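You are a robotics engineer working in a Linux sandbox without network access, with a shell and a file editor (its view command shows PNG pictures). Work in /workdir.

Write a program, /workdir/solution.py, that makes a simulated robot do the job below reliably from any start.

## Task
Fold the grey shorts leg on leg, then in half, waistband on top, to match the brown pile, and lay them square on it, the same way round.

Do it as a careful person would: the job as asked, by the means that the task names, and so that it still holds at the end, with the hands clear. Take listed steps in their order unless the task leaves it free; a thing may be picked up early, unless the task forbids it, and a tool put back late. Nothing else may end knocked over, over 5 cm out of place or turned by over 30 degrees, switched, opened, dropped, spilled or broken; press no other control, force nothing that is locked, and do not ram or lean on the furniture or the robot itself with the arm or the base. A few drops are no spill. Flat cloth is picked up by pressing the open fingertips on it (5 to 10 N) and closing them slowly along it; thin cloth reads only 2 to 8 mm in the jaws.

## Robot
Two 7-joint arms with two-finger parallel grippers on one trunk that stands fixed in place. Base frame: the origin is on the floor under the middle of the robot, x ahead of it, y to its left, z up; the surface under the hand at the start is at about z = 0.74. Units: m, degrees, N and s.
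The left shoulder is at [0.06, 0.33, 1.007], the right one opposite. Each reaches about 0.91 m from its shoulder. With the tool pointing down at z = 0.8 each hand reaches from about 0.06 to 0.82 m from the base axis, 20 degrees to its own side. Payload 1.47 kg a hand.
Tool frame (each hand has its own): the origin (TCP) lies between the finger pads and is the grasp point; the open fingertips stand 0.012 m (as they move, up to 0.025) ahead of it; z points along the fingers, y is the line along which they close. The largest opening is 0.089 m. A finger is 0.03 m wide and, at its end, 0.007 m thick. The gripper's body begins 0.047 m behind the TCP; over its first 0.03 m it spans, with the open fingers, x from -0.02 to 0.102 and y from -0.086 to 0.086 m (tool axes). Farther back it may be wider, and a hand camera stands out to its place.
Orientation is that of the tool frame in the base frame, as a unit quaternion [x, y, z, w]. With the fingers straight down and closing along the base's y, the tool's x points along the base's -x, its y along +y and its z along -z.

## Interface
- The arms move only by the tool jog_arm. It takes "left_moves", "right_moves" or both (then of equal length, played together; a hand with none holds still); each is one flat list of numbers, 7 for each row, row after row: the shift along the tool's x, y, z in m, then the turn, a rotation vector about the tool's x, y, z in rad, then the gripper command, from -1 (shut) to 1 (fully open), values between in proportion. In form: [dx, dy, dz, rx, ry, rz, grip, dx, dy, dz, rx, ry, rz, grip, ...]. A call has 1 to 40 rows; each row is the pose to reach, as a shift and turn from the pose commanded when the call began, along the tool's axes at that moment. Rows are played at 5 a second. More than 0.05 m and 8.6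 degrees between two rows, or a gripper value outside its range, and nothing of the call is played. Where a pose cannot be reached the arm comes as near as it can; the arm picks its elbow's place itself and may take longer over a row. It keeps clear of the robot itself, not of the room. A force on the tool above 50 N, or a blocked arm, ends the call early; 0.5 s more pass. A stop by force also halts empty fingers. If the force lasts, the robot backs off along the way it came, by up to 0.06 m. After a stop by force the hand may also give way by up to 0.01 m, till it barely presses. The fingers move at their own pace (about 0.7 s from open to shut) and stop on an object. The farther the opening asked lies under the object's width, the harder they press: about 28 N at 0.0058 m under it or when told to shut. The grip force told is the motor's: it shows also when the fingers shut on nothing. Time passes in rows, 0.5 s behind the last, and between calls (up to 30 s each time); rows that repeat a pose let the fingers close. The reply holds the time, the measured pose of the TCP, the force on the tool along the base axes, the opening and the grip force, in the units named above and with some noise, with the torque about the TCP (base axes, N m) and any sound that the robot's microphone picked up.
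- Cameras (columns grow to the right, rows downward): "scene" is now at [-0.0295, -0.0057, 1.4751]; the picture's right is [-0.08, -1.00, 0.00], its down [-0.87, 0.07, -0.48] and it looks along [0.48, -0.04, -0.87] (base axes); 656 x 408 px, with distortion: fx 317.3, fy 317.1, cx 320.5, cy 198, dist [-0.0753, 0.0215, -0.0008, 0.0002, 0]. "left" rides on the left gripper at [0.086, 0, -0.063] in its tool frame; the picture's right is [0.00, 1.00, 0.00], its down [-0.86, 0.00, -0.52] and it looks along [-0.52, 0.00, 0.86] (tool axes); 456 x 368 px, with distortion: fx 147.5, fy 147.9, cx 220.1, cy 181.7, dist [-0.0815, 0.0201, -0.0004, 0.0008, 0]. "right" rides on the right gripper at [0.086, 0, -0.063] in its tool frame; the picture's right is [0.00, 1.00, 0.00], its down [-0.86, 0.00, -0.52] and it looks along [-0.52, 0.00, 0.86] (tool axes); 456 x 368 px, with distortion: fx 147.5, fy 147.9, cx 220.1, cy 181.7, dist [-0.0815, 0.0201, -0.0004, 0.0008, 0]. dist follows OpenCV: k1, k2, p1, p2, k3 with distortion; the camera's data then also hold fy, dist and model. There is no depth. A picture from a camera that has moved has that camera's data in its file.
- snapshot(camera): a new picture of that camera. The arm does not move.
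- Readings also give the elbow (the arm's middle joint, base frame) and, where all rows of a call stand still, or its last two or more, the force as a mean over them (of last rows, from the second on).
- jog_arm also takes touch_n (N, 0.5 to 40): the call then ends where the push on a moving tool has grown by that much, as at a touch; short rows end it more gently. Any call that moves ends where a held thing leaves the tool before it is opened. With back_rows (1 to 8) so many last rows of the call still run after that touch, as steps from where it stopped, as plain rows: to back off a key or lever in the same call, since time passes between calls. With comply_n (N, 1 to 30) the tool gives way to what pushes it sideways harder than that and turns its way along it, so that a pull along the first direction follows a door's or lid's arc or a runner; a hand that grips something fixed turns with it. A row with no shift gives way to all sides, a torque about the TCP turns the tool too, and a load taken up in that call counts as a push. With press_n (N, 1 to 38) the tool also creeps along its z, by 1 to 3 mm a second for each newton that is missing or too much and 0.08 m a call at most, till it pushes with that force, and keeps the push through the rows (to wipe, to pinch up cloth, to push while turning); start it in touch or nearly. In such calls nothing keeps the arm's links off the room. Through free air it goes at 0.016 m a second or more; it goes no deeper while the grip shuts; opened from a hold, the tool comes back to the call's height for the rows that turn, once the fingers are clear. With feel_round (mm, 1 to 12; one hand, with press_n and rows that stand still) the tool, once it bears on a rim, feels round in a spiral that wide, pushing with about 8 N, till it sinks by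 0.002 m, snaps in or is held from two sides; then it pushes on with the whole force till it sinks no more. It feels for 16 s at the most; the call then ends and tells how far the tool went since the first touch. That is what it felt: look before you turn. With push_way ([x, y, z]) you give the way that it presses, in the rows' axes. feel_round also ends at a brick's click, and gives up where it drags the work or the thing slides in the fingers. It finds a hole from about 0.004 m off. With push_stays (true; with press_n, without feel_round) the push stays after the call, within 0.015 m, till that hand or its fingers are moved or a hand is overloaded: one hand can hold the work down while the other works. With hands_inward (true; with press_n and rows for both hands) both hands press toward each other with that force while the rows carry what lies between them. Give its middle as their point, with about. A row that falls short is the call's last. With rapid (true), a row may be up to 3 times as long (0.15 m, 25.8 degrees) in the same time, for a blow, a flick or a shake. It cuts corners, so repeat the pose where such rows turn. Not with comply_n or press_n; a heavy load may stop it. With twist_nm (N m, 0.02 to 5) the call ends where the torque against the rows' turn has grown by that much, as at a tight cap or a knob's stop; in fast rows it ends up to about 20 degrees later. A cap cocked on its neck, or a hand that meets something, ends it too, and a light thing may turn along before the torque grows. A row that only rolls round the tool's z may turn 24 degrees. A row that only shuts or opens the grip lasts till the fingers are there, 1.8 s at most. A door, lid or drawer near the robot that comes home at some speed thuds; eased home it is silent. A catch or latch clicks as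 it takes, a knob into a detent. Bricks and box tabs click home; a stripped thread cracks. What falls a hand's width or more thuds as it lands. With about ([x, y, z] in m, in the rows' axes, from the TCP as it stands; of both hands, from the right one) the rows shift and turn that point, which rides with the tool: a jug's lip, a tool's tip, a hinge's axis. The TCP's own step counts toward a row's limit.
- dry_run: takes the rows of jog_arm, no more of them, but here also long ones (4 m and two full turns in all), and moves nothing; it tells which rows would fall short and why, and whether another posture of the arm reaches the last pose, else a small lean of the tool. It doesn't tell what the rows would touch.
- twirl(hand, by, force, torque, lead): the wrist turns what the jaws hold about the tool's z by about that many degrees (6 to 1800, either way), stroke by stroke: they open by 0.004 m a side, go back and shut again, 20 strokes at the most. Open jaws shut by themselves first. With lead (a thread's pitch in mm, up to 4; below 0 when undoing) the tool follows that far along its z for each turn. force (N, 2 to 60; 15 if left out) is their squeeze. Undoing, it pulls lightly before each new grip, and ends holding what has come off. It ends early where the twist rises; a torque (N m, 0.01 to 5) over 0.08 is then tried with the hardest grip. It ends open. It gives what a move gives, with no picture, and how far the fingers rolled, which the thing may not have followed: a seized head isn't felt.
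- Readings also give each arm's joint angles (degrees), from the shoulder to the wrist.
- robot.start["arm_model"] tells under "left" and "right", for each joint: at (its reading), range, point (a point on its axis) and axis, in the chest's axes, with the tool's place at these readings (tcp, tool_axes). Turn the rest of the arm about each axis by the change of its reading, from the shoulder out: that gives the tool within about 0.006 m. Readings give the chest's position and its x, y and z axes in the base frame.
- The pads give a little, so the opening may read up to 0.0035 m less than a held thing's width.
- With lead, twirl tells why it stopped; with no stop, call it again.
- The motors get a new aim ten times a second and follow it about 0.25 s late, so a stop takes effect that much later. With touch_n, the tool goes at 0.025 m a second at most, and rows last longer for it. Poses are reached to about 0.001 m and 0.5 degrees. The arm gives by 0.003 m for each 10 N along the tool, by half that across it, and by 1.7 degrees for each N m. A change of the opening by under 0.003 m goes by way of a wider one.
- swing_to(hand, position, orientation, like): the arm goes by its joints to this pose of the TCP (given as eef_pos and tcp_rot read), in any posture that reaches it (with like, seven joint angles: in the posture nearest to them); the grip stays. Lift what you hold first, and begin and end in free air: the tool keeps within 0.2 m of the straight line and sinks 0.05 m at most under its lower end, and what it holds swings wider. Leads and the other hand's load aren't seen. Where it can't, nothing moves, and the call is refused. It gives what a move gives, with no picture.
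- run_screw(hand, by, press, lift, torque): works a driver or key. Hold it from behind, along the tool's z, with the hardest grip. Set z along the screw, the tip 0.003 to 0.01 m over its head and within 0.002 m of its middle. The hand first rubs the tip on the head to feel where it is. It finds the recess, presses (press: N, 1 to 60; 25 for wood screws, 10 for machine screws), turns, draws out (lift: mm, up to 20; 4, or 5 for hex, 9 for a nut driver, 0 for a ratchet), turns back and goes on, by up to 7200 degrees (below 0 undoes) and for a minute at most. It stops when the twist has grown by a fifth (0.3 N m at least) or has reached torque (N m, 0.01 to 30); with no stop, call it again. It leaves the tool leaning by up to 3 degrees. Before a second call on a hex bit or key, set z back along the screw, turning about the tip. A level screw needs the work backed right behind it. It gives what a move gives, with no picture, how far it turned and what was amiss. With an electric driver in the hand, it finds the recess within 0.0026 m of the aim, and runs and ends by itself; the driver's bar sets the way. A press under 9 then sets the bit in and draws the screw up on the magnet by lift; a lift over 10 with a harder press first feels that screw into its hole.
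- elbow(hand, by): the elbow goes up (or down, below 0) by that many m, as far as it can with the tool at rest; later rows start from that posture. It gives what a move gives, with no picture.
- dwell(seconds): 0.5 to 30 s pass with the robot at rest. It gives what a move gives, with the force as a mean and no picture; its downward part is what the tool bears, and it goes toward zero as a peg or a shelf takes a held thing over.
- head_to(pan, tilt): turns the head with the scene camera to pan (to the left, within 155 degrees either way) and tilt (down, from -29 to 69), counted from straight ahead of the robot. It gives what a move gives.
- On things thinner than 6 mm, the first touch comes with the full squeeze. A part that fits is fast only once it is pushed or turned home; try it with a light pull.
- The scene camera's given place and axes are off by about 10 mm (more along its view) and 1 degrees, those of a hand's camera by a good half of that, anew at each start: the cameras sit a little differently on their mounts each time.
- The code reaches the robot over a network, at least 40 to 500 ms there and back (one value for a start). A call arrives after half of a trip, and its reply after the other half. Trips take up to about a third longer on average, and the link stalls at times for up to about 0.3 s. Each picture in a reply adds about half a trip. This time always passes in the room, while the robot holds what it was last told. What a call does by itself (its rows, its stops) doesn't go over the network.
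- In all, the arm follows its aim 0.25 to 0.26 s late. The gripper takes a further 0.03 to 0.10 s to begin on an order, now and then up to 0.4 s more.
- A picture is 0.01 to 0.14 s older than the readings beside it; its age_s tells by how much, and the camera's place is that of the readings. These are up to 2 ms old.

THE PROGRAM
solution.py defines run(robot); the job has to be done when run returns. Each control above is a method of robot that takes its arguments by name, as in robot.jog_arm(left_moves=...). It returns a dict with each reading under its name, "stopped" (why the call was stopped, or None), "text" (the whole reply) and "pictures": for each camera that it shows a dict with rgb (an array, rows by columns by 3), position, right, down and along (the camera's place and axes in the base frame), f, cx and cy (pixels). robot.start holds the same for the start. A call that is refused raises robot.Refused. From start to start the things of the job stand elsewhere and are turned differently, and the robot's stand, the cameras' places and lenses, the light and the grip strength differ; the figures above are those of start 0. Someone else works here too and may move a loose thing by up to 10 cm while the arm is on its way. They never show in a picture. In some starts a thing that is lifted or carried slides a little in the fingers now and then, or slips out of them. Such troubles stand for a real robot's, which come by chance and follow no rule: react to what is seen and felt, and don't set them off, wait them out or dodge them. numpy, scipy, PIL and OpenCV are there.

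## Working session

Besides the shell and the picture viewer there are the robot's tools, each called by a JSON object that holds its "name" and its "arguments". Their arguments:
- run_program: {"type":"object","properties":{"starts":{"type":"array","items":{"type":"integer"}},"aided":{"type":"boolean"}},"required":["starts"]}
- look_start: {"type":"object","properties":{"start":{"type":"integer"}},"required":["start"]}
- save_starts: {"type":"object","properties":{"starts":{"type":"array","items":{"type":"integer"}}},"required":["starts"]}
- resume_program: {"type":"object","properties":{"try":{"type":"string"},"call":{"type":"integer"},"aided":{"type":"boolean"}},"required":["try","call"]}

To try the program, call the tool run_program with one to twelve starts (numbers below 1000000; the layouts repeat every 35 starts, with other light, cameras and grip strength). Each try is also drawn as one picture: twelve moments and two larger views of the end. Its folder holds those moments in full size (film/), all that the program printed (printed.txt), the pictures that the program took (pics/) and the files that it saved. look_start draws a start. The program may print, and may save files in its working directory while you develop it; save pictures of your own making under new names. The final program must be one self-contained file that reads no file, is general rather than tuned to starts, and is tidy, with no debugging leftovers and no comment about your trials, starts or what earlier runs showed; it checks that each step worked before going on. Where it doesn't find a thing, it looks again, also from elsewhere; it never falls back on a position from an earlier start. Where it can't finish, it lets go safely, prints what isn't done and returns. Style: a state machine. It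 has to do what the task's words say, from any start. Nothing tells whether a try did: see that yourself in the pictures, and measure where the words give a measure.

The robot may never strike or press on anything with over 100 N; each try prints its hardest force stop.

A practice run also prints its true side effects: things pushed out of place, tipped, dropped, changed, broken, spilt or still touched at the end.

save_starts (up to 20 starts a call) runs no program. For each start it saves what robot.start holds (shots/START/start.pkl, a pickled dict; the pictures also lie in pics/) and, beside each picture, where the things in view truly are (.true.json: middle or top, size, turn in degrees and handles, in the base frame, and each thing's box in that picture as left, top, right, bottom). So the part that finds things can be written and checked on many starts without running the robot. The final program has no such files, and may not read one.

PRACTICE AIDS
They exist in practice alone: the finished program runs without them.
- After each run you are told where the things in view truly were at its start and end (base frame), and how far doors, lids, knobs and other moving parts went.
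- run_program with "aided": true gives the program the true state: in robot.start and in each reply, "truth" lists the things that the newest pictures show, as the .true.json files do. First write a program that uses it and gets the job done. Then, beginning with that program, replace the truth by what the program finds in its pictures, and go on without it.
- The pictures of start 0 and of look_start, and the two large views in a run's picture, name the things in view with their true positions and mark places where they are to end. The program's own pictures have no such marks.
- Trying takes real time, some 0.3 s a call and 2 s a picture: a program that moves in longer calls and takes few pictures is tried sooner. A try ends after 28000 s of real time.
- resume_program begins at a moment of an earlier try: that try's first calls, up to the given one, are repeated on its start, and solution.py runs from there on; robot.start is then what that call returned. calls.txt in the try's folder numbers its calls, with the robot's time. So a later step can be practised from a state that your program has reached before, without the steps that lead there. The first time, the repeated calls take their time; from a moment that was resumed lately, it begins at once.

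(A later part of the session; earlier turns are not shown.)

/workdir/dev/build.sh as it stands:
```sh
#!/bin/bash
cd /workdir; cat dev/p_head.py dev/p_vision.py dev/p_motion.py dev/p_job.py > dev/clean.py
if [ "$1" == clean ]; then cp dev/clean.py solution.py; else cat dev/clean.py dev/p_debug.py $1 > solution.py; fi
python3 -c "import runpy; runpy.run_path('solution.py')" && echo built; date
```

```bash
cd /workdir; cat dev/p_motion.py; cat dev/p_debug.py
```

```text
# ---------------------------------------------------------------- moving

class Trouble(Exception):
    """A step did not work."""


class LostHold(Trouble):
    """The cloth has left the fingers of these hands."""

    def __init__(self, hands):
        super().__init__("the cloth slipped from the " + " and the ".join(hands) + " hand")
        self.hands = hands


@dataclass
class Pose:
    tip: np.ndarray     # of the shut fingers
    rot: Rot

    @property
    def tcp(self):
        return self.tip - self.rot.apply([0, 0, TIP])

    def shifted(self, by):
        return Pose(self.tip + by, self.rot)

    def toward(self, other, share):
        turn = Rot.from_rotvec((self.rot.inv() * other.rot).as_rotvec() * share)
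        return Pose(self.tip + (other.tip - self.tip) * share, self.rot * turn)


def leaning(lean, toward):
    """Direction of fingers that lean from straight down toward a heading."""
    lean, toward = np.radians([lean, toward])
    return np.array([np.sin(lean) * np.cos(toward), np.sin(lean) * np.sin(toward), -np.cos(lean)])


def facing(camera, direction):
    """Tool orientation: fingers down with the camera toward a heading, then tipped into the direction."""
    axis = np.cross([0, 0, -1], direction)
    tip_over = Rot.from_rotvec(axis / max(np.linalg.norm(axis), 1e-9) * np.arccos(np.clip(-direction[2], -1, 1)))
    return tip_over * Rot.from_euler("z", camera + 180, degrees=True) * DOWN


def astride(ridge, direction):
    """Tool orientation with the fingers in this direction and the jaws across a ridge; the camera is toward the ridge's heading."""
    across = unit(np.cross(direction, leaning(90, ridge)))
    return Rot.from_matrix(np.c_[np.cross(across, direction), across, direction])


def grip_command(opening):
    return float(np.clip(2 * opening / FULL_OPENING - 1, -1, 1))


def tip_lag(opening):
    """How far the open fingertips stand behind the shut ones."""
    return 0.013 * (opening / FULL_OPENING) ** 2.5


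class Arms:
    def __init__(self, robot):
        self.robot, self.reading, self.model = robot, robot.start, robot.start["arm_model"]
        self.opening = {h: self.reading[h + "_opening"] for h in HANDS}
        self.shoulder = {h: np.add(self.reading["chest position"], self.model[h]["point"][0]) for h in HANDS}
        self.holding = set()

    def pose(self, hand):
        rot = Rot.from_quat(self.reading[hand + "_tcp_rot"])
        return Pose(self.reading[hand + "_eef_pos"] + rot.apply([0, 0, TIP]), rot)

    def has_cloth(self, hand):
        return self.reading[hand + "_opening"] > 0.0012

    # reach

    def stretch(self, hand, tip, direction):
        """By how much the arm is too short for this pose (below 0: to spare)."""
        wrist = tip - direction * (TIP + WRIST_BACK) - self.shoulder[hand]
        along = wrist @ direction
        return np.hypot(along, np.linalg.norm(wrist - along * direction) - WRIST_ASIDE) - WRIST_REACH

    def farthest_direction(self, hand, tip):
        line = tip - self.shoulder[hand]
        rise = np.degrees(np.arcsin(unit(line)[2]))
        return leaning(90 + rise - np.degrees(np.arctan(WRIST_ASIDE / (TIP + WRIST_BACK))), heading(line))

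    def shortfall(self, hand, tip):
        return self.stretch(hand, tip, self.farthest_direction(hand, tip))

    def aim(self, hand, tip, camera, wanted=(0, 0, -1), orient=facing):
        """The pose asked for, leaned away from the shoulder as far as the reach requires."""
        tip = tip - unit(tip - self.shoulder[hand]) * max(self.shortfall(hand, tip), 0)
        wanted, farthest = np.asarray(wanted), self.farthest_direction(hand, tip)
        for share in np.linspace(0, 1, 101):
            direction = unit(wanted + (farthest - wanted) * share)
            if self.stretch(hand, tip, direction) < -0.012 * (1 - share):
                break
        return Pose(tip, orient(camera, direction))

    def level_jaws(self, hand, tip, camera):
        """A pose within reach that has both fingertips at the same height, as near upright as can be."""
        options = [(lean, turn) for lean in range(-20, 51, 2) for turn in range(-45, 46, 5)]
        for lean, turn in sorted(options, key=lambda o: abs(o[0]) + 0.7 * abs(o[1])):
            direction = leaning(lean, camera + turn)
            if self.stretch(hand, tip, direction) < -0.003:
                return Pose(tip, facing(camera + turn, direction))
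        raise Trouble(f"the cloth is out of the {hand} hand's reach")

    # motion

    def play(self, rows, **options):
        """Run rows of (pose, opening), one list for each hand that moves."""
        first, count = 0, len(next(iter(rows.values())))
        while first < count:
            moves = {}
            for hand, part in rows.items():
                now, numbers = self.pose(hand), []
                for pose, opening in part[first:first + 40]:
                    numbers += [*now.rot.inv().apply(pose.tcp - now.tcp), *(now.rot.inv() * pose.rot).as_rotvec(), grip_command(opening)]
                    self.opening[hand] = opening
                moves[hand + "_moves"] = [float(n) for n in numbers]
            self.reading = self.robot.jog_arm(**moves, **options)
            lost = [h for h in HANDS if h in self.holding and not self.has_cloth(h)]
            if lost:
                self.holding -= set(lost)
                raise LostHold(lost)
            if self.reading["stopped"]:
                if "touch_n" in options:
                    return
                raise Trouble(self.reading["stopped"])
            short = re.search(r"out of reach.*?row (\d+)", self.reading["text"])
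            first += int(short[1]) if short else 40
            if short and any(np.linalg.norm(self.pose(h).tip - part[first - 1][0].tip) > 0.02 for h, part in rows.items()):
                raise Trouble("an arm fell short of its way")

    def move(self, ways, speed=0.2, opening=None, ease=1, rest=0, **options):
        """Take each hand through its poses (as many for one as for the other), easing in and out over some rows."""
        ways = {h: [self.pose(h)] + (way if isinstance(way, list) else [way]) for h, way in ways.items()}
        legs = np.max([[max(np.linalg.norm(b.tcp - a.tcp) / (speed / 5), (a.rot.inv() * b.rot).magnitude() / np.radians(7.5), 1e-3)
                        for a, b in zip(way, way[1:])] for way in ways.values()], 0)
        marks = np.append(0, np.cumsum(legs))
        pace = np.convolve(np.ones(int(np.ceil(marks[-1]))), np.ones(ease + 1))
        places = np.interp(np.cumsum(pace) / pace.sum() * marks[-1], marks, np.arange(len(marks)))
        places = np.append(places, [places[-1]] * rest)
        index = np.minimum(places.astype(int), len(legs) - 1)
        self.play({h: [(way[i].toward(way[i + 1], place - i), self.opening[h] if opening is None or h in self.holding else opening)
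                       for i, place in zip(index, places)] for h, way in ways.items()}, **options)

    def swing(self, hand, pose, like=(10, 0, 0, 90, 0, 90, 0)):
        """Go to a pose in free air, with the arm in the posture nearest to these joint angles."""
        try:
            self.reading = self.robot.swing_to(hand=hand, position=pose.tcp.tolist(), orientation=pose.rot.as_quat().tolist(),
                                               like=[float(angle) for angle in like])
        except self.robot.Refused:
            self.move({hand: pose})

    def touch(self, hands, lowest, force=3):
        """Lower the hands together till one of them feels what is under it."""
        drop = min(self.pose(h).tip[2] for h in hands) - lowest
        self.move({h: self.pose(h).shifted([0, 0, -drop]) for h in hands}, speed=0.05, touch_n=force)
        if not self.reading["stopped"]:
            raise Trouble("there is nothing under the fingers")

    def pinch(self, drifts, force=7):
        """Press the open fingertips on the cloth and shut them slowly, each hand drifting by its vector meanwhile.

        The last step is a large one, because the gripper ignores small changes and would not squeeze."""
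        rows = {}
        for hand, drift in drifts.items():
            pose, start = self.pose(hand), self.opening[hand]
            openings = [start] * 3 + list(np.arange(start, 0.013, -0.006)) + [0] * 4
            rows[hand] = [(pose.shifted(drift * (1 - opening / start)), opening) for opening in openings]
        self.play(rows, press_n=force)
        empty = [h for h in drifts if not self.has_cloth(h)]
        self.holding |= set(drifts) - set(empty)
        if empty:
            raise Trouble("the pinch caught no cloth")

    def let_go(self, hands, opening=0.035):
        self.holding -= set(hands)
        self.play({h: [(self.pose(h), opening)] * 2 for h in hands})


# ======== development wrapper ========
import pickle, time, traceback
np.set_printoptions(precision=3,suppress=True,linewidth=200)
RESUME=None; exp=None
def grey_truth(t):
    if not t: return None
    for x in (t['things'] if isinstance(t,dict) else t):
        if 'grey' in x['name']: return x
class Spy:
    def __init__(s,r): s._r=r; s.start=r.start; s.Refused=r.Refused; s.n=0; s.log=[]; s.seen={}; s.t0=time.time()
    def __getattr__(s,k):
        f=getattr(s._r,k)
        def g(**a):
            try: o=f(**a)
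            except s.Refused as e:
                s.n+=1; print(f"   [{s.n}] {k} REFUSED {e}"); raise
            s.n+=1
            t=o.get('truth'); t=(t['things'] if isinstance(t,dict) else t) or []
            for x in t:
                if 'grey' not in x['name']:
                    key=(x['name'],round(x['centre'][2],2)); old=s.seen.get(key)
                    if old is None or np.linalg.norm(np.subtract(old,x['centre']))>0.003:
                        print('       THING' if old is None else '       MOVED',x['name'],x['centre'],x.get('yaw')); s.seen[key]=x['centre']
            if 'left_eef_pos' in o:
                s.log.append((s.n,k,{x:y for x,y in o.items() if x not in('pictures','text')}))
                st=o['stopped']; st='' if not st else ('touch' if 'as much as was asked' in st else 'STOP '+st)
                extra=[l for l in o['text'].split('\n') if not l.startswith(('t:','left_','right_','chest','head','left joints','right joints')) and 'as much as was asked' not in l and l.strip()]
                print(f"   [{s.n}] {k} t={o['t']} "+' | '.join(f"{h[0].upper()} {np.array(o[h+'_eef_pos'])} o={o[h+'_opening']*1000:.1f}/{o[h+'_finger_force']:.0f} F={np.round(o[h+'_contact_force'],0)}" for h in HANDS if h+'_moves' in a or k!='jog_arm'),st,*extra)
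            else:
                s.log.append((s.n,k,{**{x:y for x,y in a.items() if 'moves' not in x},'truth':o.get('truth')}))
                print(f"   [{s.n}] {k} {a if k!='dry_run' else o['text']}")
                x=grey_truth(o.get('truth'))
                if x and a.get('camera')=='scene': print('       truth',x['centre'],'own',x['own_corners'],'neck',x['neck'],'top',x['top_z'],'open',x['lies_open'])
            return o
        return g
def plain(v):
    if isinstance(v,Rot): return ('Rot',v.as_quat())
    if hasattr(v,'__dataclass_fields__'): return ('DC',type(v).__name__,{k:plain(x) for k,x in v.__dict__.items()})
    if isinstance(v,dict): return {k:plain(x) for k,x in v.items()}
    if isinstance(v,TopView) or callable(v): return None
    return v
def unplain(v):
    if isinstance(v,tuple) and len(v) and isinstance(v[0],str):
        if v[0]=='Rot': return Rot.from_quat(v[1])
        if v[0]=='DC':
            o=object.__new__(globals()[v[1]]); o.__dict__.update({k:unplain(x) for k,x in v[2].items()}); return o
    if isinstance(v,dict): return {k:unplain(x) for k,x in v.items()}
    return v
def dump(job,spy):
    return {'job':plain({k:v for k,v in job.__dict__.items() if k not in('robot','arms') and not callable(v)}),'holding':set(job.arms.holding),'opening':dict(job.arms.opening),'n':spy.n}
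def run(robot):
    spy=Spy(robot)
    if RESUME:
        st,last,model=RESUME[1]; spy.start={**last,'arm_model':model}; spy.n=st['n']; spy.log.append((spy.n,'resume',last))
    job=Job(spy); states=[]
    for name in [n for n in dir(Job) if n in STATES]:
        def wrapf(f,name=name):
            def g():
                states.append((name,dump(job,spy))); r=f()
                if name=='survey':
                    if job.open: print('    open',job.open.frame,job.open.landmarks.round(3).tolist())
                    if job.half: print('    half',job.half.frame,job.half.length)
                if name=='measure_pile' and job.pile: print('    pile',job.pile.frame,job.pile.length,job.pile.width,job.pile_z)
                return r
            g.__name__=name; return g
        setattr(job,name,wrapf(getattr(job,name)))
    if RESUME:
        job.__dict__.update({k:v for k,v in unplain(st['job']).items() if k not in STATES}); job.arms.holding=st['holding']; job.arms.opening=st['opening']
        job.prepare=getattr(job,RESUME[0])
    try:
        if exp: exp(job)
        else: job.run()
    finally:
        pickle.dump({'log':spy.log,'states':states,'model':spy.start['arm_model'],'start':{k:v for k,v in spy.start.items() if k!='pictures'}},open('log.pkl','wb'))
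        print('real time',time.time()-spy.t0)
STATES='prepare survey take_hem take_waist fold_legs smooth measure_pile take_middle lift carry lay inspect'.split()
```

```bash
cd /workdir; cat dev/p_job.py
```

```text
# ---------------------------------------------------------------- the job

BITE = 0.038            # cloth gathered at a corner
END_INSET = 0.022       # of the fingers' middle from the hem and from the waist
RIDGE = 0.085           # cloth gathered along the cross fold
SIDE_INSET = 0.028      # of the fingers' middle from the cross fold's ends
LOOP = 0.01             # length that the cross fold takes up
ROLL = {"left": 35, "right": 0}     # lean of the fingers along the cross fold, for the left arm's reach
PITCH = {"left": 0, "right": 20}    # their lean away from the robot as they lay it down
POSTURE = {"left": (40, 25, 0, 110, 0, 45, -50), "right": (-20, 10, 30, 135, 0, 40, 100)}


class Job:
    """Each state is a method that returns the next one; None ends the job."""

    def __init__(self, robot):
        self.robot, self.arms = robot, Arms(robot)
        self.table_z = 0.74
        self.mounts = {name: np.zeros(6) for name in ("scene",) + HANDS}
        self.table = self.open = self.half = self.pile = None
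        self.done = False

    def run(self):
        state, troubles = self.prepare, 0
        while state:
            print(state.__name__)
            try:
                state = state()
            except (Trouble, self.robot.Refused) as trouble:
                print("  trouble:", trouble)
                troubles += 1
                self.withdraw()
                state = self.survey if troubles < 4 else None
        print("done" if self.done else "not done")

    # looking

    def view(self, camera, z=None, picture=None, reading=None):
        picture = picture or self.robot.snapshot(camera=camera)["pictures"][camera]
        spheres = robot_spheres(reading or self.arms.reading, self.arms.model)
        return TopView(remounted(picture, self.mounts[camera]), spheres, self.table_z + 0.005 if z is None else z)

    def parking(self, hand):
        return Pose(np.array([0.52, 0.27 if hand == "left" else -0.27, 1.08]), facing(0, leaning(0, 0)))

    def park(self):
        for hand in HANDS:
            if np.linalg.norm(self.arms.pose(hand).tip - self.parking(hand).tip) > 0.02:
                self.arms.swing(hand, self.parking(hand))

    def withdraw(self):
        """Let go and lift both hands clear."""
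        arms = self.arms
        if arms.holding:
            arms.let_go(list(arms.holding))
        arms.move({h: arms.aim(h, arms.pose(h).tip + [0, 0, 0.08], heading(arms.pose(h).rot.apply([1, 0, 0]))) for h in HANDS})

    def look_down(self, place, yaw, z):
        """Picture from the right hand's camera, straight above a place."""
        rot = facing(yaw, leaning(11, yaw))
        eye = np.append(place, z + 0.38)
        pose = Pose(eye + rot.apply([-0.086, 0, 0.063 + TIP]), rot)
        self.arms.swing("right", pose)
        self.arms.move({"right": pose}, opening=FULL_OPENING, rest=1)
        return self.view("right", z)

    # states

    def prepare(self):
        """Take up the looking posture and find out how the cameras sit."""
        start = self.robot.start
        moments = [{name: self.view(name, picture=start["pictures"][name], reading=start) for name in self.mounts}]
        self.arms.reading = self.robot.head_to(pan=-8, tilt=58)
        for hand in HANDS:
            self.arms.swing(hand, self.parking(hand))
        moments.append({name: self.view(name) for name in self.mounts})
        self.mounts = calibrate(moments)
        self.table = self.view("scene", self.table_z).table()
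        return self.survey

    def survey(self):
        """See how the shorts lie and go on from there."""
        self.park()
        view = self.view("scene")
        outline = outline_of(view.grey & self.table)
        self.pile_outline = outline_of(view.brown & self.table)
        shorts = find_open_shorts(outline)
        if shorts:
            self.open = shorts
            return self.take_hem
        self.half = self.open and find_half_shorts(outline, self.open)
        if self.half:
            return self.measure_pile
        print("  the shorts are neither open nor folded leg on leg")
        return None

    def take_corner(self, hand, corner, inward):
        """Gather the side edge next to a corner; inward is +1 at the hem and -1 at the waist."""
        arms, frame = self.arms, self.open.frame
        u = frame.local(corner)[0] + inward * END_INSET
        local = frame.local(self.open.outline)
        edge = local[np.abs(local[:, 0] - u) < 0.004, 1].max()
        opening = BITE + 0.012
        pose = arms.level_jaws(hand, frame.at(u, edge - BITE + opening / 2, self.table_z + 0.015), frame.yaw)
        over = arms.aim(hand, pose.tip + [0, 0, 0.09], frame.yaw)
        arms.move({hand: [over.shifted([0, 0, 0.06]), over]}, opening=opening)
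        arms.move({hand: pose.shifted([0, 0, 0.015])}, speed=0.15)
        view = self.view(hand)
        near = np.linalg.norm(GRID - corner, axis=-1) < 0.12
        view.seen &= near
        if view.changed(view.grey & self.table, self.open.outline):
            raise Trouble("the shorts have been moved")
        arms.touch([hand], self.table_z - 0.02)
        touched = arms.pose(hand).tip[2] + tip_lag(opening)
        across = pose.rot.apply([0, 1, 0])
        arms.pinch({hand: -across * np.sign(across[:2] @ frame.axes[1]) * (opening - 0.006) / 2})
        return touched

    def take_hem(self):
        """The right hand takes the left leg's outer hem corner and leans out of the left arm's way."""
        arms, frame = self.arms, self.open.frame
        arms.move({"left": arms.aim("left", np.array([0.38, 0.66, 1.05]), 0),
                   "right": arms.aim("right", np.append(frame.origin + [0.06, 0], self.table_z + 0.2), frame.yaw)})
        self.take_corner("right", self.open.hem["left"], 1)
        u, v = frame.local(arms.pose("right").tip)
        arms.move({"right": arms.aim("right", frame.at(u, v - 0.004, self.table_z + 0.035), frame.yaw, leaning(40, frame.yaw + 90))}, speed=0.1)
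        return self.take_waist

    def take_waist(self):
        arms = self.arms
        arms.move({"left": arms.aim("left", np.append(self.open.waist["left"] + [-0.1, 0.2], 1.03), self.open.frame.yaw)})
        self.take_corner("left", self.open.waist["left"], -1)
        return self.fold_legs

    def fold_legs(self):
        """Carry both corners over in an arc and lay them on the other leg's."""
        arms, shorts, frame = self.arms, self.open, self.open.frame
        ways = {}
        for hand, corner, inward, short in (("right", shorts.hem["right"], 1, 0.022), ("left", shorts.waist["right"], -1, 0.008)):
            start = frame.local(arms.pose(hand).tip)
            end = frame.local(corner) + [inward * (END_INSET + 0.003), BITE + short]
            ways[hand] = []
            for share in np.linspace(0.1, 1, 10):
                u, v = start + (end - start) * (1 - np.cos(np.pi * share)) / 2
                z = self.table_z + 0.015 + 0.012 * share + 0.8 * start[1] * np.sin(np.pi * share)
                if hand == "right":
                    ways[hand].append(arms.aim(hand, frame.at(u, v, z), frame.yaw, leaning(40 - 8 * share, frame.yaw + 90)))
                else:
                    ways[hand].append(arms.aim(hand, frame.at(u, v, z), frame.yaw - 15 * share))
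        arms.move(ways, speed=0.15)
        arms.let_go(HANDS)
        outward = -frame.axes[1]
        arms.move({"left": arms.aim("left", arms.pose("left").tip + [0, 0, 0.09], frame.yaw - 15),
                   "right": arms.pose("right").shifted([*(0.04 * outward), 0.09])}, speed=0.12)
        arms.move({"left": self.parking("left")})
        return self.smooth

    def smooth(self):
        """Brush the top leg's outer edge outward, so that it does not stay turned back."""
        arms, frame = self.arms, self.open.frame
        local = frame.local(self.open.outline)
        length = frame.local(self.open.waist["right"])[0]
        z = self.table_z + 0.0135
        way = []
        for u in (0.5 * length, 0.24 * length, 0.74 * length, 0.04 * length, 0.95 * length):
            edge = local[np.abs(local[:, 0] - u) < 0.004, 1].min()
            stroke = [arms.aim("right", frame.at(u, edge + inset, z), frame.yaw) for inset in (0.11, 0.05, 0.0)]
            stroke = [p.shifted([0, 0, 0.015 * abs(p.rot.apply([1, 0, 0])[2])]) for p in stroke]
            arms.move({"right": [stroke[0].shifted([0, 0, 0.04]), stroke[0]]}, opening=0)
            arms.move({"right": stroke[1:] + [stroke[-1].shifted([0, 0, 0.045])]}, speed=0.08)
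        arms.move({"right": arms.pose("right").shifted([-0.03, 0, 0.08])})
        return self.survey

    def measure_pile(self):
        """Feel how high the pile is and see from above how it lies."""
        arms = self.arms
        if self.pile_outline is None:
            raise Trouble("the pile is not in view")
        middle = self.pile_outline.mean(0)
        arms.move({"right": [arms.aim("right", np.append(middle, self.table_z + z), 0) for z in (0.25, 0.07)]}, opening=0)
        arms.touch(["right"], self.table_z, force=2)
        self.pile_z = arms.pose("right").tip[2] + 0.003
        arms.move({"right": arms.pose("right").shifted([0, 0, 0.1])})
        view = self.look_down(middle, 0, self.pile_z - 0.004)
        outline = outline_of(view.brown & self.table)
        self.pile = find_packet(outline) if view.whole(outline) else None
        if not self.pile:
            raise Trouble("the pile is not in view")
        return self.take_middle

    def holding_pose(self, hand, frame, u, v, z, pitch=0.0):
        """A hand astride the cross fold. The middle of what it grips stays at v, however far it has to lean."""
        roll, pitch = np.radians([ROLL[hand], pitch])
        wanted = frame.way(np.cos(roll) * np.sin(pitch), -np.sin(roll), -np.cos(roll) * np.cos(pitch))
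        pose, aside = None, 0.0
        for _ in range(3):
            pose = self.arms.aim(hand, frame.at(u, v - aside, z), frame.yaw - 90, wanted, astride)
            aside = TIP * (pose.rot.apply([0, 0, 1]) - wanted) @ frame.way(0, -1, 0)
        return pose

    def take_middle(self):
        """Pinch both ends of the line for the cross fold."""
        arms, half, frame = self.arms, self.half, self.half.frame
        self.top_length = (half.length / 2 + self.pile.length) / 2
        u = -self.top_length - LOOP
        left, right = half.edges(u)
        lower = self.open.outline[np.abs(frame.local(self.open.outline)[:, 0] - u) < 0.012]
        right = max(right, frame.local(lower)[:, 1].min())
        places = {"left": left - SIDE_INSET, "right": right + SIDE_INSET}
        for hand in ("right", "left"):
            arms.swing(hand, self.holding_pose(hand, frame, u, places[hand], self.table_z + 0.16), POSTURE[hand])
        arms.move({h: self.holding_pose(h, frame, u, places[h], self.table_z + 0.03 + 0.015 * np.sin(np.radians(ROLL[h])))
                   for h in HANDS}, opening=RIDGE)
        view = self.view("scene")
        if view.changed(view.grey & self.table, half.outline):
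            raise Trouble("the shorts have been moved")
        for hand in HANDS:
            arms.touch([hand], self.table_z - 0.02)
        arms.pinch({h: np.zeros(3) for h in HANDS})
        local = frame.local(half.outline)
        middle = (local[:, 1].max() + local[:, 1].min()) / 2
        self.grips = {h: frame.local(arms.pose(h).tip)[1] - middle for h in HANDS}
        self.drop = self.top_length + LOOP - RIDGE / 2
        return self.lift

    def lift(self):
        """Raise the fold line, so that waist and legs hang together."""
        arms = self.arms
        z = self.pile_z + self.drop + 0.05
        arms.move({h: Pose(np.append(arms.pose(h).tip[:2], z), arms.pose(h).rot) for h in HANDS}, speed=0.12, ease=2)
        view = self.view("scene"), self.view("right")
        return self.carry

    def drape(self):
        """Where the fold line goes, in the pile's frame: from where the waistband touches down to where the fold lies."""
        frame = self.pile.frame
        start = np.array([self.top_length / 2 - 0.015, 0.0, self.pile_z + self.drop + 0.01])
        end = np.array([-self.top_length / 2 + RIDGE / 2 - 0.012, 0.0, self.pile_z + 0.022])
        for _ in range(60):
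            if self.arms.shortfall("left", frame.at(*(start + [0, self.grips["left"] - 0.008, 0]))) <= 0:
                break
            start += [-0.001, 0.001, 0]
            end += [-0.0006, 0, 0]
        return start, end

    def carry(self):
        arms, goal = self.arms, self.pile.frame
        u, v, z = self.drape()[0] + [0, 0, 0.04]
        tips = {h: self.half.frame.local(arms.pose(h).tip) for h in HANDS}
        here = self.half.frame.world(np.mean([tips[h] - [0, self.grips[h]] for h in HANDS], 0))
        frames = [Frame(here + (goal.world([u, v]) - here) * share, self.half.frame.yaw + wrap(goal.yaw - self.half.frame.yaw) * share)
                  for share in np.linspace(0.1, 1, 10)]
        arms.move({h: [self.holding_pose(h, frame, 0, self.grips[h], z) for frame in frames] for h in HANDS}, speed=0.15, ease=4, rest=3)
        view = self.view("scene", self.pile_z - 0.004), self.view("right", self.pile_z - 0.004)
        return self.lay

    def lay(self):
        """Set the waistband down at the pile's far edge and draw the fold down to its near edge."""
        arms, frame = self.arms, self.pile.frame
        start, end = self.drape()
        ways = {h: [] for h in HANDS}
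        for share in np.linspace(0, 1, 11):
            u, v, z = start + (end - start) * share
            for hand in HANDS:
                ways[hand].append(self.holding_pose(hand, frame, u, self.grips[hand] + v, z, PITCH[hand] * share))
        arms.move(ways, speed=0.1, ease=2)
        view = self.view("right")
        arms.let_go(HANDS, 0.03)
        view = self.view("right")
        arms.move({h: [arms.pose(h).shifted(frame.way(*by)) for by in ((-0.035, 0, 0.004), (-0.035, 0, 0.04))] for h in HANDS}, speed=0.06)
        arms.move({"left": arms.pose("left").shifted([0.04, 0.06, 0.1]), "right": arms.pose("right").shifted([0.06, 0, 0.1])})
        arms.swing("left", self.parking("left"))
        return self.inspect

    def inspect(self):
        pile = self.pile
        view = self.look_down(pile.frame.origin, pile.frame.yaw, self.pile_z + 0.008)
        packet = find_packet(outline_of(view.grey & self.table))
        if packet:
            offset, turn = pile.frame.local(packet.frame.origin), wrap(packet.frame.yaw - pile.frame.yaw)
            print(f"  {packet.length:.3f} x {packet.width:.3f} m on a pile of {pile.length:.3f} x {pile.width:.3f} m, "
                  f"{offset[0] * 1000:.0f} mm along, {offset[1] * 1000:.0f} mm across, turned by {turn:.0f} degrees")
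            self.done = np.linalg.norm(offset) < 0.03 and abs(turn) < 10
        self.park()
        return None


def run(robot):
    Job(robot).run()
```

```bash
cd /workdir; ls runs/012_start19 runs/012_start19/pics runs/012_start19/film; cat runs/012_start19/printed.txt | cut -c1-260; cat dev/res.py; cat dev/ev.py; cat shots/19/pics/*scene.true.json 2>/dev/null | head -80
```

```text
runs/012_start19:
calls.txt
film
film.png
log.pkl
pics
printed.txt
solution.py

runs/012_start19/film:
00_0s.png
01_9s.png
02_16s.png
03_32s.png
04_45s.png
05_57s.png
06_76s.png
07_83s.png
08_97s.png
09_112s.png
10_128s.png
11_139s.png

runs/012_start19/pics:
000_left.json
000_left.png
000_right.json
000_right.png
000_scene.json
000_scene.png
005_scene.json
005_scene.png
006_left.json
006_left.png
007_right.json
007_right.png
008_scene.json
008_scene.png
009_scene.json
009_scene.png
014_right.json
014_right.png
023_left.json
023_left.png
050_scene.json
050_scene.png
057_right.json
057_right.png
062_scene.json
062_scene.png
068_scene.json
068_scene.png
069_right.json
069_right.png
071_scene.json
071_scene.png
072_right.json
072_right.png
074_right.json
074_right.png
077_right.json
077_right.png
084_right.json
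084_right.png
prepare
   [1] head_to t=1.5 L [0.452 0.101 1.024] o=88.8/0 F=[ 0. -1. -0.] | R [ 0.413 -0.208  1.06 ] o=89.0/0 F=[0. 0. 0.] 
       THING blue wash basket [0.76, 0.43, 0.78] -90.0
   [2] swing_to t=5.3 L [0.52  0.27  1.105] o=88.8/0 F=[-0.  0.  1.] | R [ 0.414 -0.208  1.06 ] o=89.0/0 F=[-0. -1.  0.] 
   [3] swing_to t=9.0 L [0.52  0.27  1.105] o=88.8/0 F=[-0.  1.  1.] | R [ 0.52  -0.27   1.105] o=89.0/0 F=[-0.  0. -0.] 
   [4] snapshot {'camera': 'scene'}
       truth [0.503, -0.08, 0.743] own [[0.244, 0.22, 0.746], [0.288, -0.413, 0.746], [0.758, -0.261, 0.747], [0.73, 0.131, 0.751]] neck [0.744, -0.063, 0.742] top 0.758 open 1.0
   [5] snapshot {'camera': 'left'}
   [6] snapshot {'camera': 'right'}
   [7] snapshot {'camera': 'scene'}
       truth [0.503, -0.08, 0.743] own [[0.244, 0.22, 0.746], [0.288, -0.413, 0.746], [0.758, -0.261, 0.747], [0.73, 0.131, 0.751]] neck [0.744, -0.063, 0.742] top 0.758 open 1.0
survey
   [8] snapshot {'camera': 'scene'}
       truth [0.503, -0.08, 0.743] own [[0.244, 0.22, 0.746], [0.288, -0.413, 0.746], [0.758, -0.261, 0.747], [0.73, 0.131, 0.751]] neck [0.744, -0.063, 0.742] top 0.758 open 1.0
    open Frame(origin=array([ 0.272, -0.098]), yaw=3.931591786219883) [[0.249, 0.216], [0.294, -0.412], [0.74, 0.127], [0.763, -0.256], [0.453, -0.083]]
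take_hem
   [9] jog_arm t=13.7 L [0.378 0.66  1.077] o=88.8/0 F=[-0. -1. -0.] | R [ 0.331 -0.097  0.966] o=89.0/0 F=[ 0. -1.  0.] 
   [10] jog_arm t=16.5 R [0.271 0.204 0.87 ] o=49.8/0 F=[0. 0. 0.] 
   [11] jog_arm t=17.9 R [0.272 0.204 0.795] o=49.8/0 F=[-0. -1.  1.] 
   [12] snapshot {'camera': 'right'}
   [13] jog_arm t=20.4 R [0.273 0.205 0.766] o=49.8/1 F=[ 1. -0.  2.] touch
   [14] jog_arm t=24.2 R [0.277 0.184 0.769] o=3.2/25 F=[ 2. -1.  6.] 
   [15] jog_arm t=26.2 R [0.276 0.163 0.79 ] o=3.0/24 F=[ 1.  0. -1.] 
take_waist
   [16] jog_arm t=29.2 L [0.64  0.326 1.055] o=88.8/0 F=[0. 1. 0.] 
   [17] jog_arm t=31.6 L [0.717 0.121 0.87 ] o=50.0/0 F=[-0. -0. -0.] 
   [18] jog_arm t=33.0 L [0.719 0.119 0.795] o=50.0/0 F=[-0.  0.  1.] 
   [19] snapshot {'camera': 'left'}
   [20] jog_arm t=35.5 L [0.719 0.119 0.767] o=50.0/0 F=[ 1. -1.  2.] touch
   [21] jog_arm t=38.9 L [0.722 0.098 0.768] o=4.8/17 F=[-1.  2.  8.] 
fold_legs
       THING folded brown shorts [0.444, -0.607, 0.764] -99.0
       THING folded brown shorts [0.451, -0.602, 0.748] -102.0
   [22] jog_arm t=44.8 L [ 0.722 -0.203  0.782] o=4.8/16 F=[-0.  1.  2.] | R [ 0.315 -0.363  0.788] o=3.0/25 F=[0. 0. 0.] 
   [23] jog_arm t=46.2 L [ 0.722 -0.203  0.78 ] o=34.4/0 F=[ 0. -1.  2.] | R [ 0.315 -0.363  0.788] o=34.8/0 F=[-1.  1. -0.] 
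   [24] jog_arm t=48.0 L [ 0.723 -0.203  0.869] o=34.6/0 F=[ 0. -0. -0.] | R [ 0.319 -0.404  0.878] o=34.8/0 F=[ 0.  0. -0.] 
   [25] jog_arm t=51.8 L [0.518 0.269 1.106] o=34.6/0 F=[1. 0. 0.] 
smooth
   [26] jog_arm t=54.1 R [ 0.522 -0.248  0.779] o=0.0/20 F=[-0.  0. -0.] 
   [27] jog_arm t=57.0 R [ 0.529 -0.359  0.823] o=0.0/20 F=[ 0. -0. -0.] 
   [28] jog_arm t=58.9 R [ 0.4   -0.285  0.778] o=0.0/20 F=[-0.  0. -0.] 
   [29] jog_arm t=61.7 R [ 0.407 -0.394  0.823] o=0.0/20 F=[-0.  0.  1.] 
   [30] jog_arm t=64.3 R [ 0.633 -0.202  0.779] o=0.0/20 F=[-1. -1.  0.] 
   [31] jog_arm t=67.1 R [ 0.643 -0.314  0.824] o=0.0/20 F=[0. 0. 0.] 
   [32] jog_arm t=69.9 R [ 0.303 -0.299  0.779] o=0.0/21 F=[ 1.  0. -0.] 
   [33] jog_arm t=72.7 R [ 0.314 -0.411  0.824] o=0.0/20 F=[ 0. -0.  0.] 
   [34] jog_arm t=76.3 R [ 0.732 -0.152  0.777] o=0.0/21 F=[-0.  0.  0.] 
   [35] jog_arm t=79.1 R [ 0.739 -0.263  0.822] o=0.0/20 F=[-0.  0.  0.] 
   [36] jog_arm t=80.8 R [ 0.709 -0.264  0.903] o=0.0/20 F=[ 0. -1. -0.] 
survey
   [37] swing_to t=82.9 L [0.518 0.268 1.106] o=34.6/0 F=[0. 0. 1.] | R [ 0.519 -0.27   1.106] o=0.0/20 F=[-1. -0.  1.] 
   [38] snapshot {'camera': 'scene'}
       truth [0.514, -0.223, 0.746] own [[0.298, -0.411, 0.756], [0.29, -0.413, 0.742], [0.758, -0.255, 0.743], [0.745, -0.257, 0.763]] neck [0.743, -0.079, 0.76] top 0.772 open 0.5
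    open Frame(origin=array([ 0.272, -0.098]), yaw=3.931591786219883) [[0.249, 0.216], [0.294, -0.412], [0.74, 0.127], [0.763, -0.256], [0.453, -0.083]]
    half Frame(origin=array([ 0.748, -0.077]), yaw=np.float64(4.025640551441207)) 0.4801789515533274
measure_pile
   [39] jog_arm t=86.6 R [ 0.468 -0.587  0.834] o=0.0/21 F=[-0. -1.  1.] 
   [40] jog_arm t=89.4 R [ 0.468 -0.588  0.794] o=0.0/19 F=[-2.  0.  6.] touch
   [41] jog_arm t=90.8 R [ 0.467 -0.586  0.892] o=0.0/20 F=[-0.  0.  0.] 
   [42] swing_to t=92.3 L [0.518 0.268 1.106] o=34.6/0 F=[-0.  0. -0.] | R [ 0.395 -0.588  1.07 ] o=0.0/20 F=[-0.  0.  0.] 
   [43] jog_arm t=93.5 R [ 0.396 -0.588  1.069] o=88.8/0 F=[-0.  0.  1.] 
   [44] snapshot {'camera': 'right'}
    pile Frame(origin=array([ 0.448, -0.603]), yaw=np.float64(-10.249266104462988)) 0.2749934686229457 0.30406202110428054 0.7717002499985
take_middle
   [45] swing_to t=97.0 L [0.518 0.269 1.106] o=34.6/0 F=[ 0. -1.  2.] | R [ 0.498 -0.338  0.925] o=88.8/0 F=[-1.  1.  1.] 
   [46] swing_to t=99.4 L [ 0.482 -0.109  0.92 ] o=34.6/0 F=[ 1.  0. -0.] | R [ 0.498 -0.338  0.925] o=88.8/0 F=[-1.  0. -0.] 
   [47] jog_arm t=101.0 L [ 0.482 -0.109  0.799] o=84.7/0 F=[ 0. -0.  0.] | R [ 0.497 -0.338  0.795] o=84.7/0 F=[1. 0. 1.] 
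   [48] snapshot {'camera': 'scene'}
       truth [0.514, -0.223, 0.746] own [[0.298, -0.411, 0.756], [0.29, -0.413, 0.742], [0.758, -0.255, 0.743], [0.745, -0.257, 0.763]] neck [0.743, -0.079, 0.76] top 0.772 open 0.5
   [49] jog_arm t=103.7 L [ 0.482 -0.111  0.766] o=84.9/0 F=[ 1. -1. -0.] touch
   [50] jog_arm t=106.2 R [ 0.497 -0.338  0.759] o=85.0/0 F=[-1. -0.  1.] touch
   [51] jog_arm t=112.2 L [ 0.484 -0.112  0.773] o=8.7/25 F=[ 1. -1.  8.] | R [ 0.499 -0.337  0.773] o=9.0/24 F=[1. 1. 8.] 
lift
   [52] jog_arm t=115.8 L [ 0.484 -0.112  1.06 ] o=7.4/23 F=[-0.  0. -1.] | R [ 0.499 -0.338  1.067] o=8.4/24 F=[-0.  0. -1.] 
   [53] snapshot {'camera': 'scene'}
       truth [0.49, -0.229, 0.95] own [[0.463, -0.378, 0.873], [0.508, -0.401, 0.861], [0.483, -0.282, 0.809], [0.513, -0.28, 0.819]] neck [0.514, -0.103, 0.813] top 1.078 open 0.07
   [54] snapshot {'camera': 'right'}
carry
   [55] jog_arm t=121.2 L [ 0.532 -0.431  1.054] o=7.0/22 F=[-0. -1. -0.] | R [ 0.507 -0.655  1.072] o=8.4/25 F=[ 1.  1. -1.] 
   [56] snapshot {'camera': 'scene'}
       truth [0.535, -0.551, 0.96] own [[0.466, -0.685, 0.879], [0.499, -0.724, 0.868], [0.541, -0.596, 0.817], [0.566, -0.592, 0.834]] neck [0.639, -0.452, 0.849] top 1.084 open 0.09
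   [57] snapshot {'camera': 'right'}
lay
   [58] jog_arm t=126.4 L [ 0.347 -0.445  0.817] o=7.0/22 F=[-1. -0.  3.] | R [ 0.298 -0.666  0.818] o=8.4/25 F=[2. 3. 1.] 
   [59] snapshot {'camera': 'right'}
   [60] jog_arm t=127.9 L [ 0.348 -0.444  0.815] o=30.0/0 F=[-1.  1.  1.] | R [ 0.299 -0.667  0.818] o=30.2/0 F=[0. 0. 0.] 
   [61] snapshot {'camera': 'right'}
   [62] jog_arm t=130.1 L [ 0.314 -0.438  0.854] o=30.0/0 F=[-0. -1. -0.] | R [ 0.265 -0.661  0.858] o=30.2/0 F=[-1.  0. -0.] 
   [63] jog_arm t=131.8 L [ 0.352 -0.378  0.954] o=30.0/0 F=[0. 0. 0.] | R [ 0.324 -0.66   0.958] o=30.2/0 F=[ 0. -0.  0.] 
   [64] swing_to t=133.7 L [0.52  0.271 1.106] o=30.0/0 F=[0. 0. 0.] | R [ 0.324 -0.66   0.957] o=30.2/0 F=[ 0.  0. -0.] 
inspect
   [65] swing_to t=135.7 L [0.52  0.27  1.105] o=30.0/0 F=[-0. -0. -0.] | R [ 0.377 -0.59   1.082] o=30.2/0 F=[ 0. -0. -1.] 
   [66] jog_arm t=136.9 R [ 0.377 -0.59   1.081] o=88.8/0 F=[-1.  1. -0.] 
   [67] snapshot {'camera': 'right'}
  0.272 x 0.295 m on a pile of 0.275 x 0.304 m, -43 mm along, 20 mm across, turned by 5 degrees
   [68] swing_to t=138.6 L [0.52  0.27  1.105] o=30.0/0 F=[-1.  1.  0.] | R [ 0.52  -0.268  1.105] o=88.8/0 F=[ 0. -0.  0.] 
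not done
real time 1150.9781424999237
"""res.py RUN STATE[#k] [exp.py]: solution.py that restores the job's state and goes on (or runs exp(job))."""
import sys,pickle,base64,zlib,subprocess
run,state=sys.argv[1:3]; k=0
if '#' in state: state,k=state.split('#'); k=int(k)
d=pickle.load(open(f'/workdir/{run}/log.pkl','rb'))
st=[s for n,s in d['states'] if n==state][k]
base=d.get('base',0)
last=[x for x in d['log'] if x[0]<=st['n'] and 'left_eef_pos' in x[2]]
last=last[-1][2] if last else d['start']
last={k:v for k,v in last.items() if k!='truth'}
blob=base64.b64encode(zlib.compress(pickle.dumps((st,last,d['model'])))).decode()
src=f'''
import base64,zlib
RESUME=("{state}",pickle.loads(zlib.decompress(base64.b64decode("{blob}"))))
'''+(open(sys.argv[3]).read() if len(sys.argv)>3 else '')
open('/workdir/dev/_extra.py','w').write(src)
subprocess.run(['/workdir/dev/build.sh','dev/_extra.py'])
print('resume',run,'call',st['n'])
"""ev.py PREFIX: last picture of the right camera, rectified into the pile's frame, with the pile's outline."""
import sys,glob,json,pickle
exec(''.join(open(f'/workdir/dev/p_{n}.py').read() for n in('head','vision')))
def load(p):
    j=json.load(open(p[:-4]+'.json')); j={k:(np.array(v) if isinstance(v,list) else v) for k,v in j.items()}
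    j['rgb']=cv2.imread(p)[:,:,::-1].copy(); return j
if __name__=='__main__':
  runs=sorted(glob.glob(f'/workdir/runs/{sys.argv[1]}*'),key=lambda r:int(r.split('start')[-1])); ims=[]
  for r in runs:
    d=pickle.load(open(r+'/log.pkl','rb')); J=d['states'][-1][1]['job']
    if not J['pile']: continue
    pk=J['pile'][2]; F=Frame(**pk['frame'][2])
    pic=remounted(load(sorted(glob.glob(r+'/pics/*_right.png'))[-1]),J['mounts']['right'])
    s=np.linspace(0.21,-0.21,336); U,V=np.meshgrid(s,s,indexing='ij')
    pts=np.dstack([F.world(np.dstack([U,V])),np.full(U.shape,0.783)]); c,w,_=project(pic,pts)
    im=cv2.remap(pic['rgb'],c.astype(np.float32),w.astype(np.float32),cv2.INTER_CUBIC)[:,:,::-1].copy()
    o=((0.21-F.local(pk['outline']))/0.42*335)[:,::-1].astype(np.int32); cv2.polylines(im,[o],True,(0,255,255),1)
    cv2.putText(im,r.split('start')[-1],(4,14),0,0.5,(0,0,255),1); ims.append(im)
  ims+=[ims[0]*0]*(-len(ims)%4)
  cv2.imwrite('/workdir/out/s.png',np.vstack([np.hstack(ims[i:i+4]) for i in range(0,len(ims),4)]))
{"time_s": 0.0, "things": [{"name": "grey work shorts", "centre": [0.503, -0.08, 0.743], "corners": [[0.244, 0.22, 0.746], [0.288, -0.413, 0.746], [0.758, -0.261, 0.747], [0.73, 0.131, 0.751]], "top_z": 0.758, "own_corners": [[0.244, 0.22, 0.746], [0.288, -0.413, 0.746], [0.758, -0.261, 0.747], [0.73, 0.131, 0.751]], "lies_open": 1.0, "neck": [0.744, -0.063, 0.742], "box": [197, 106, 459, 289]}]}
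```

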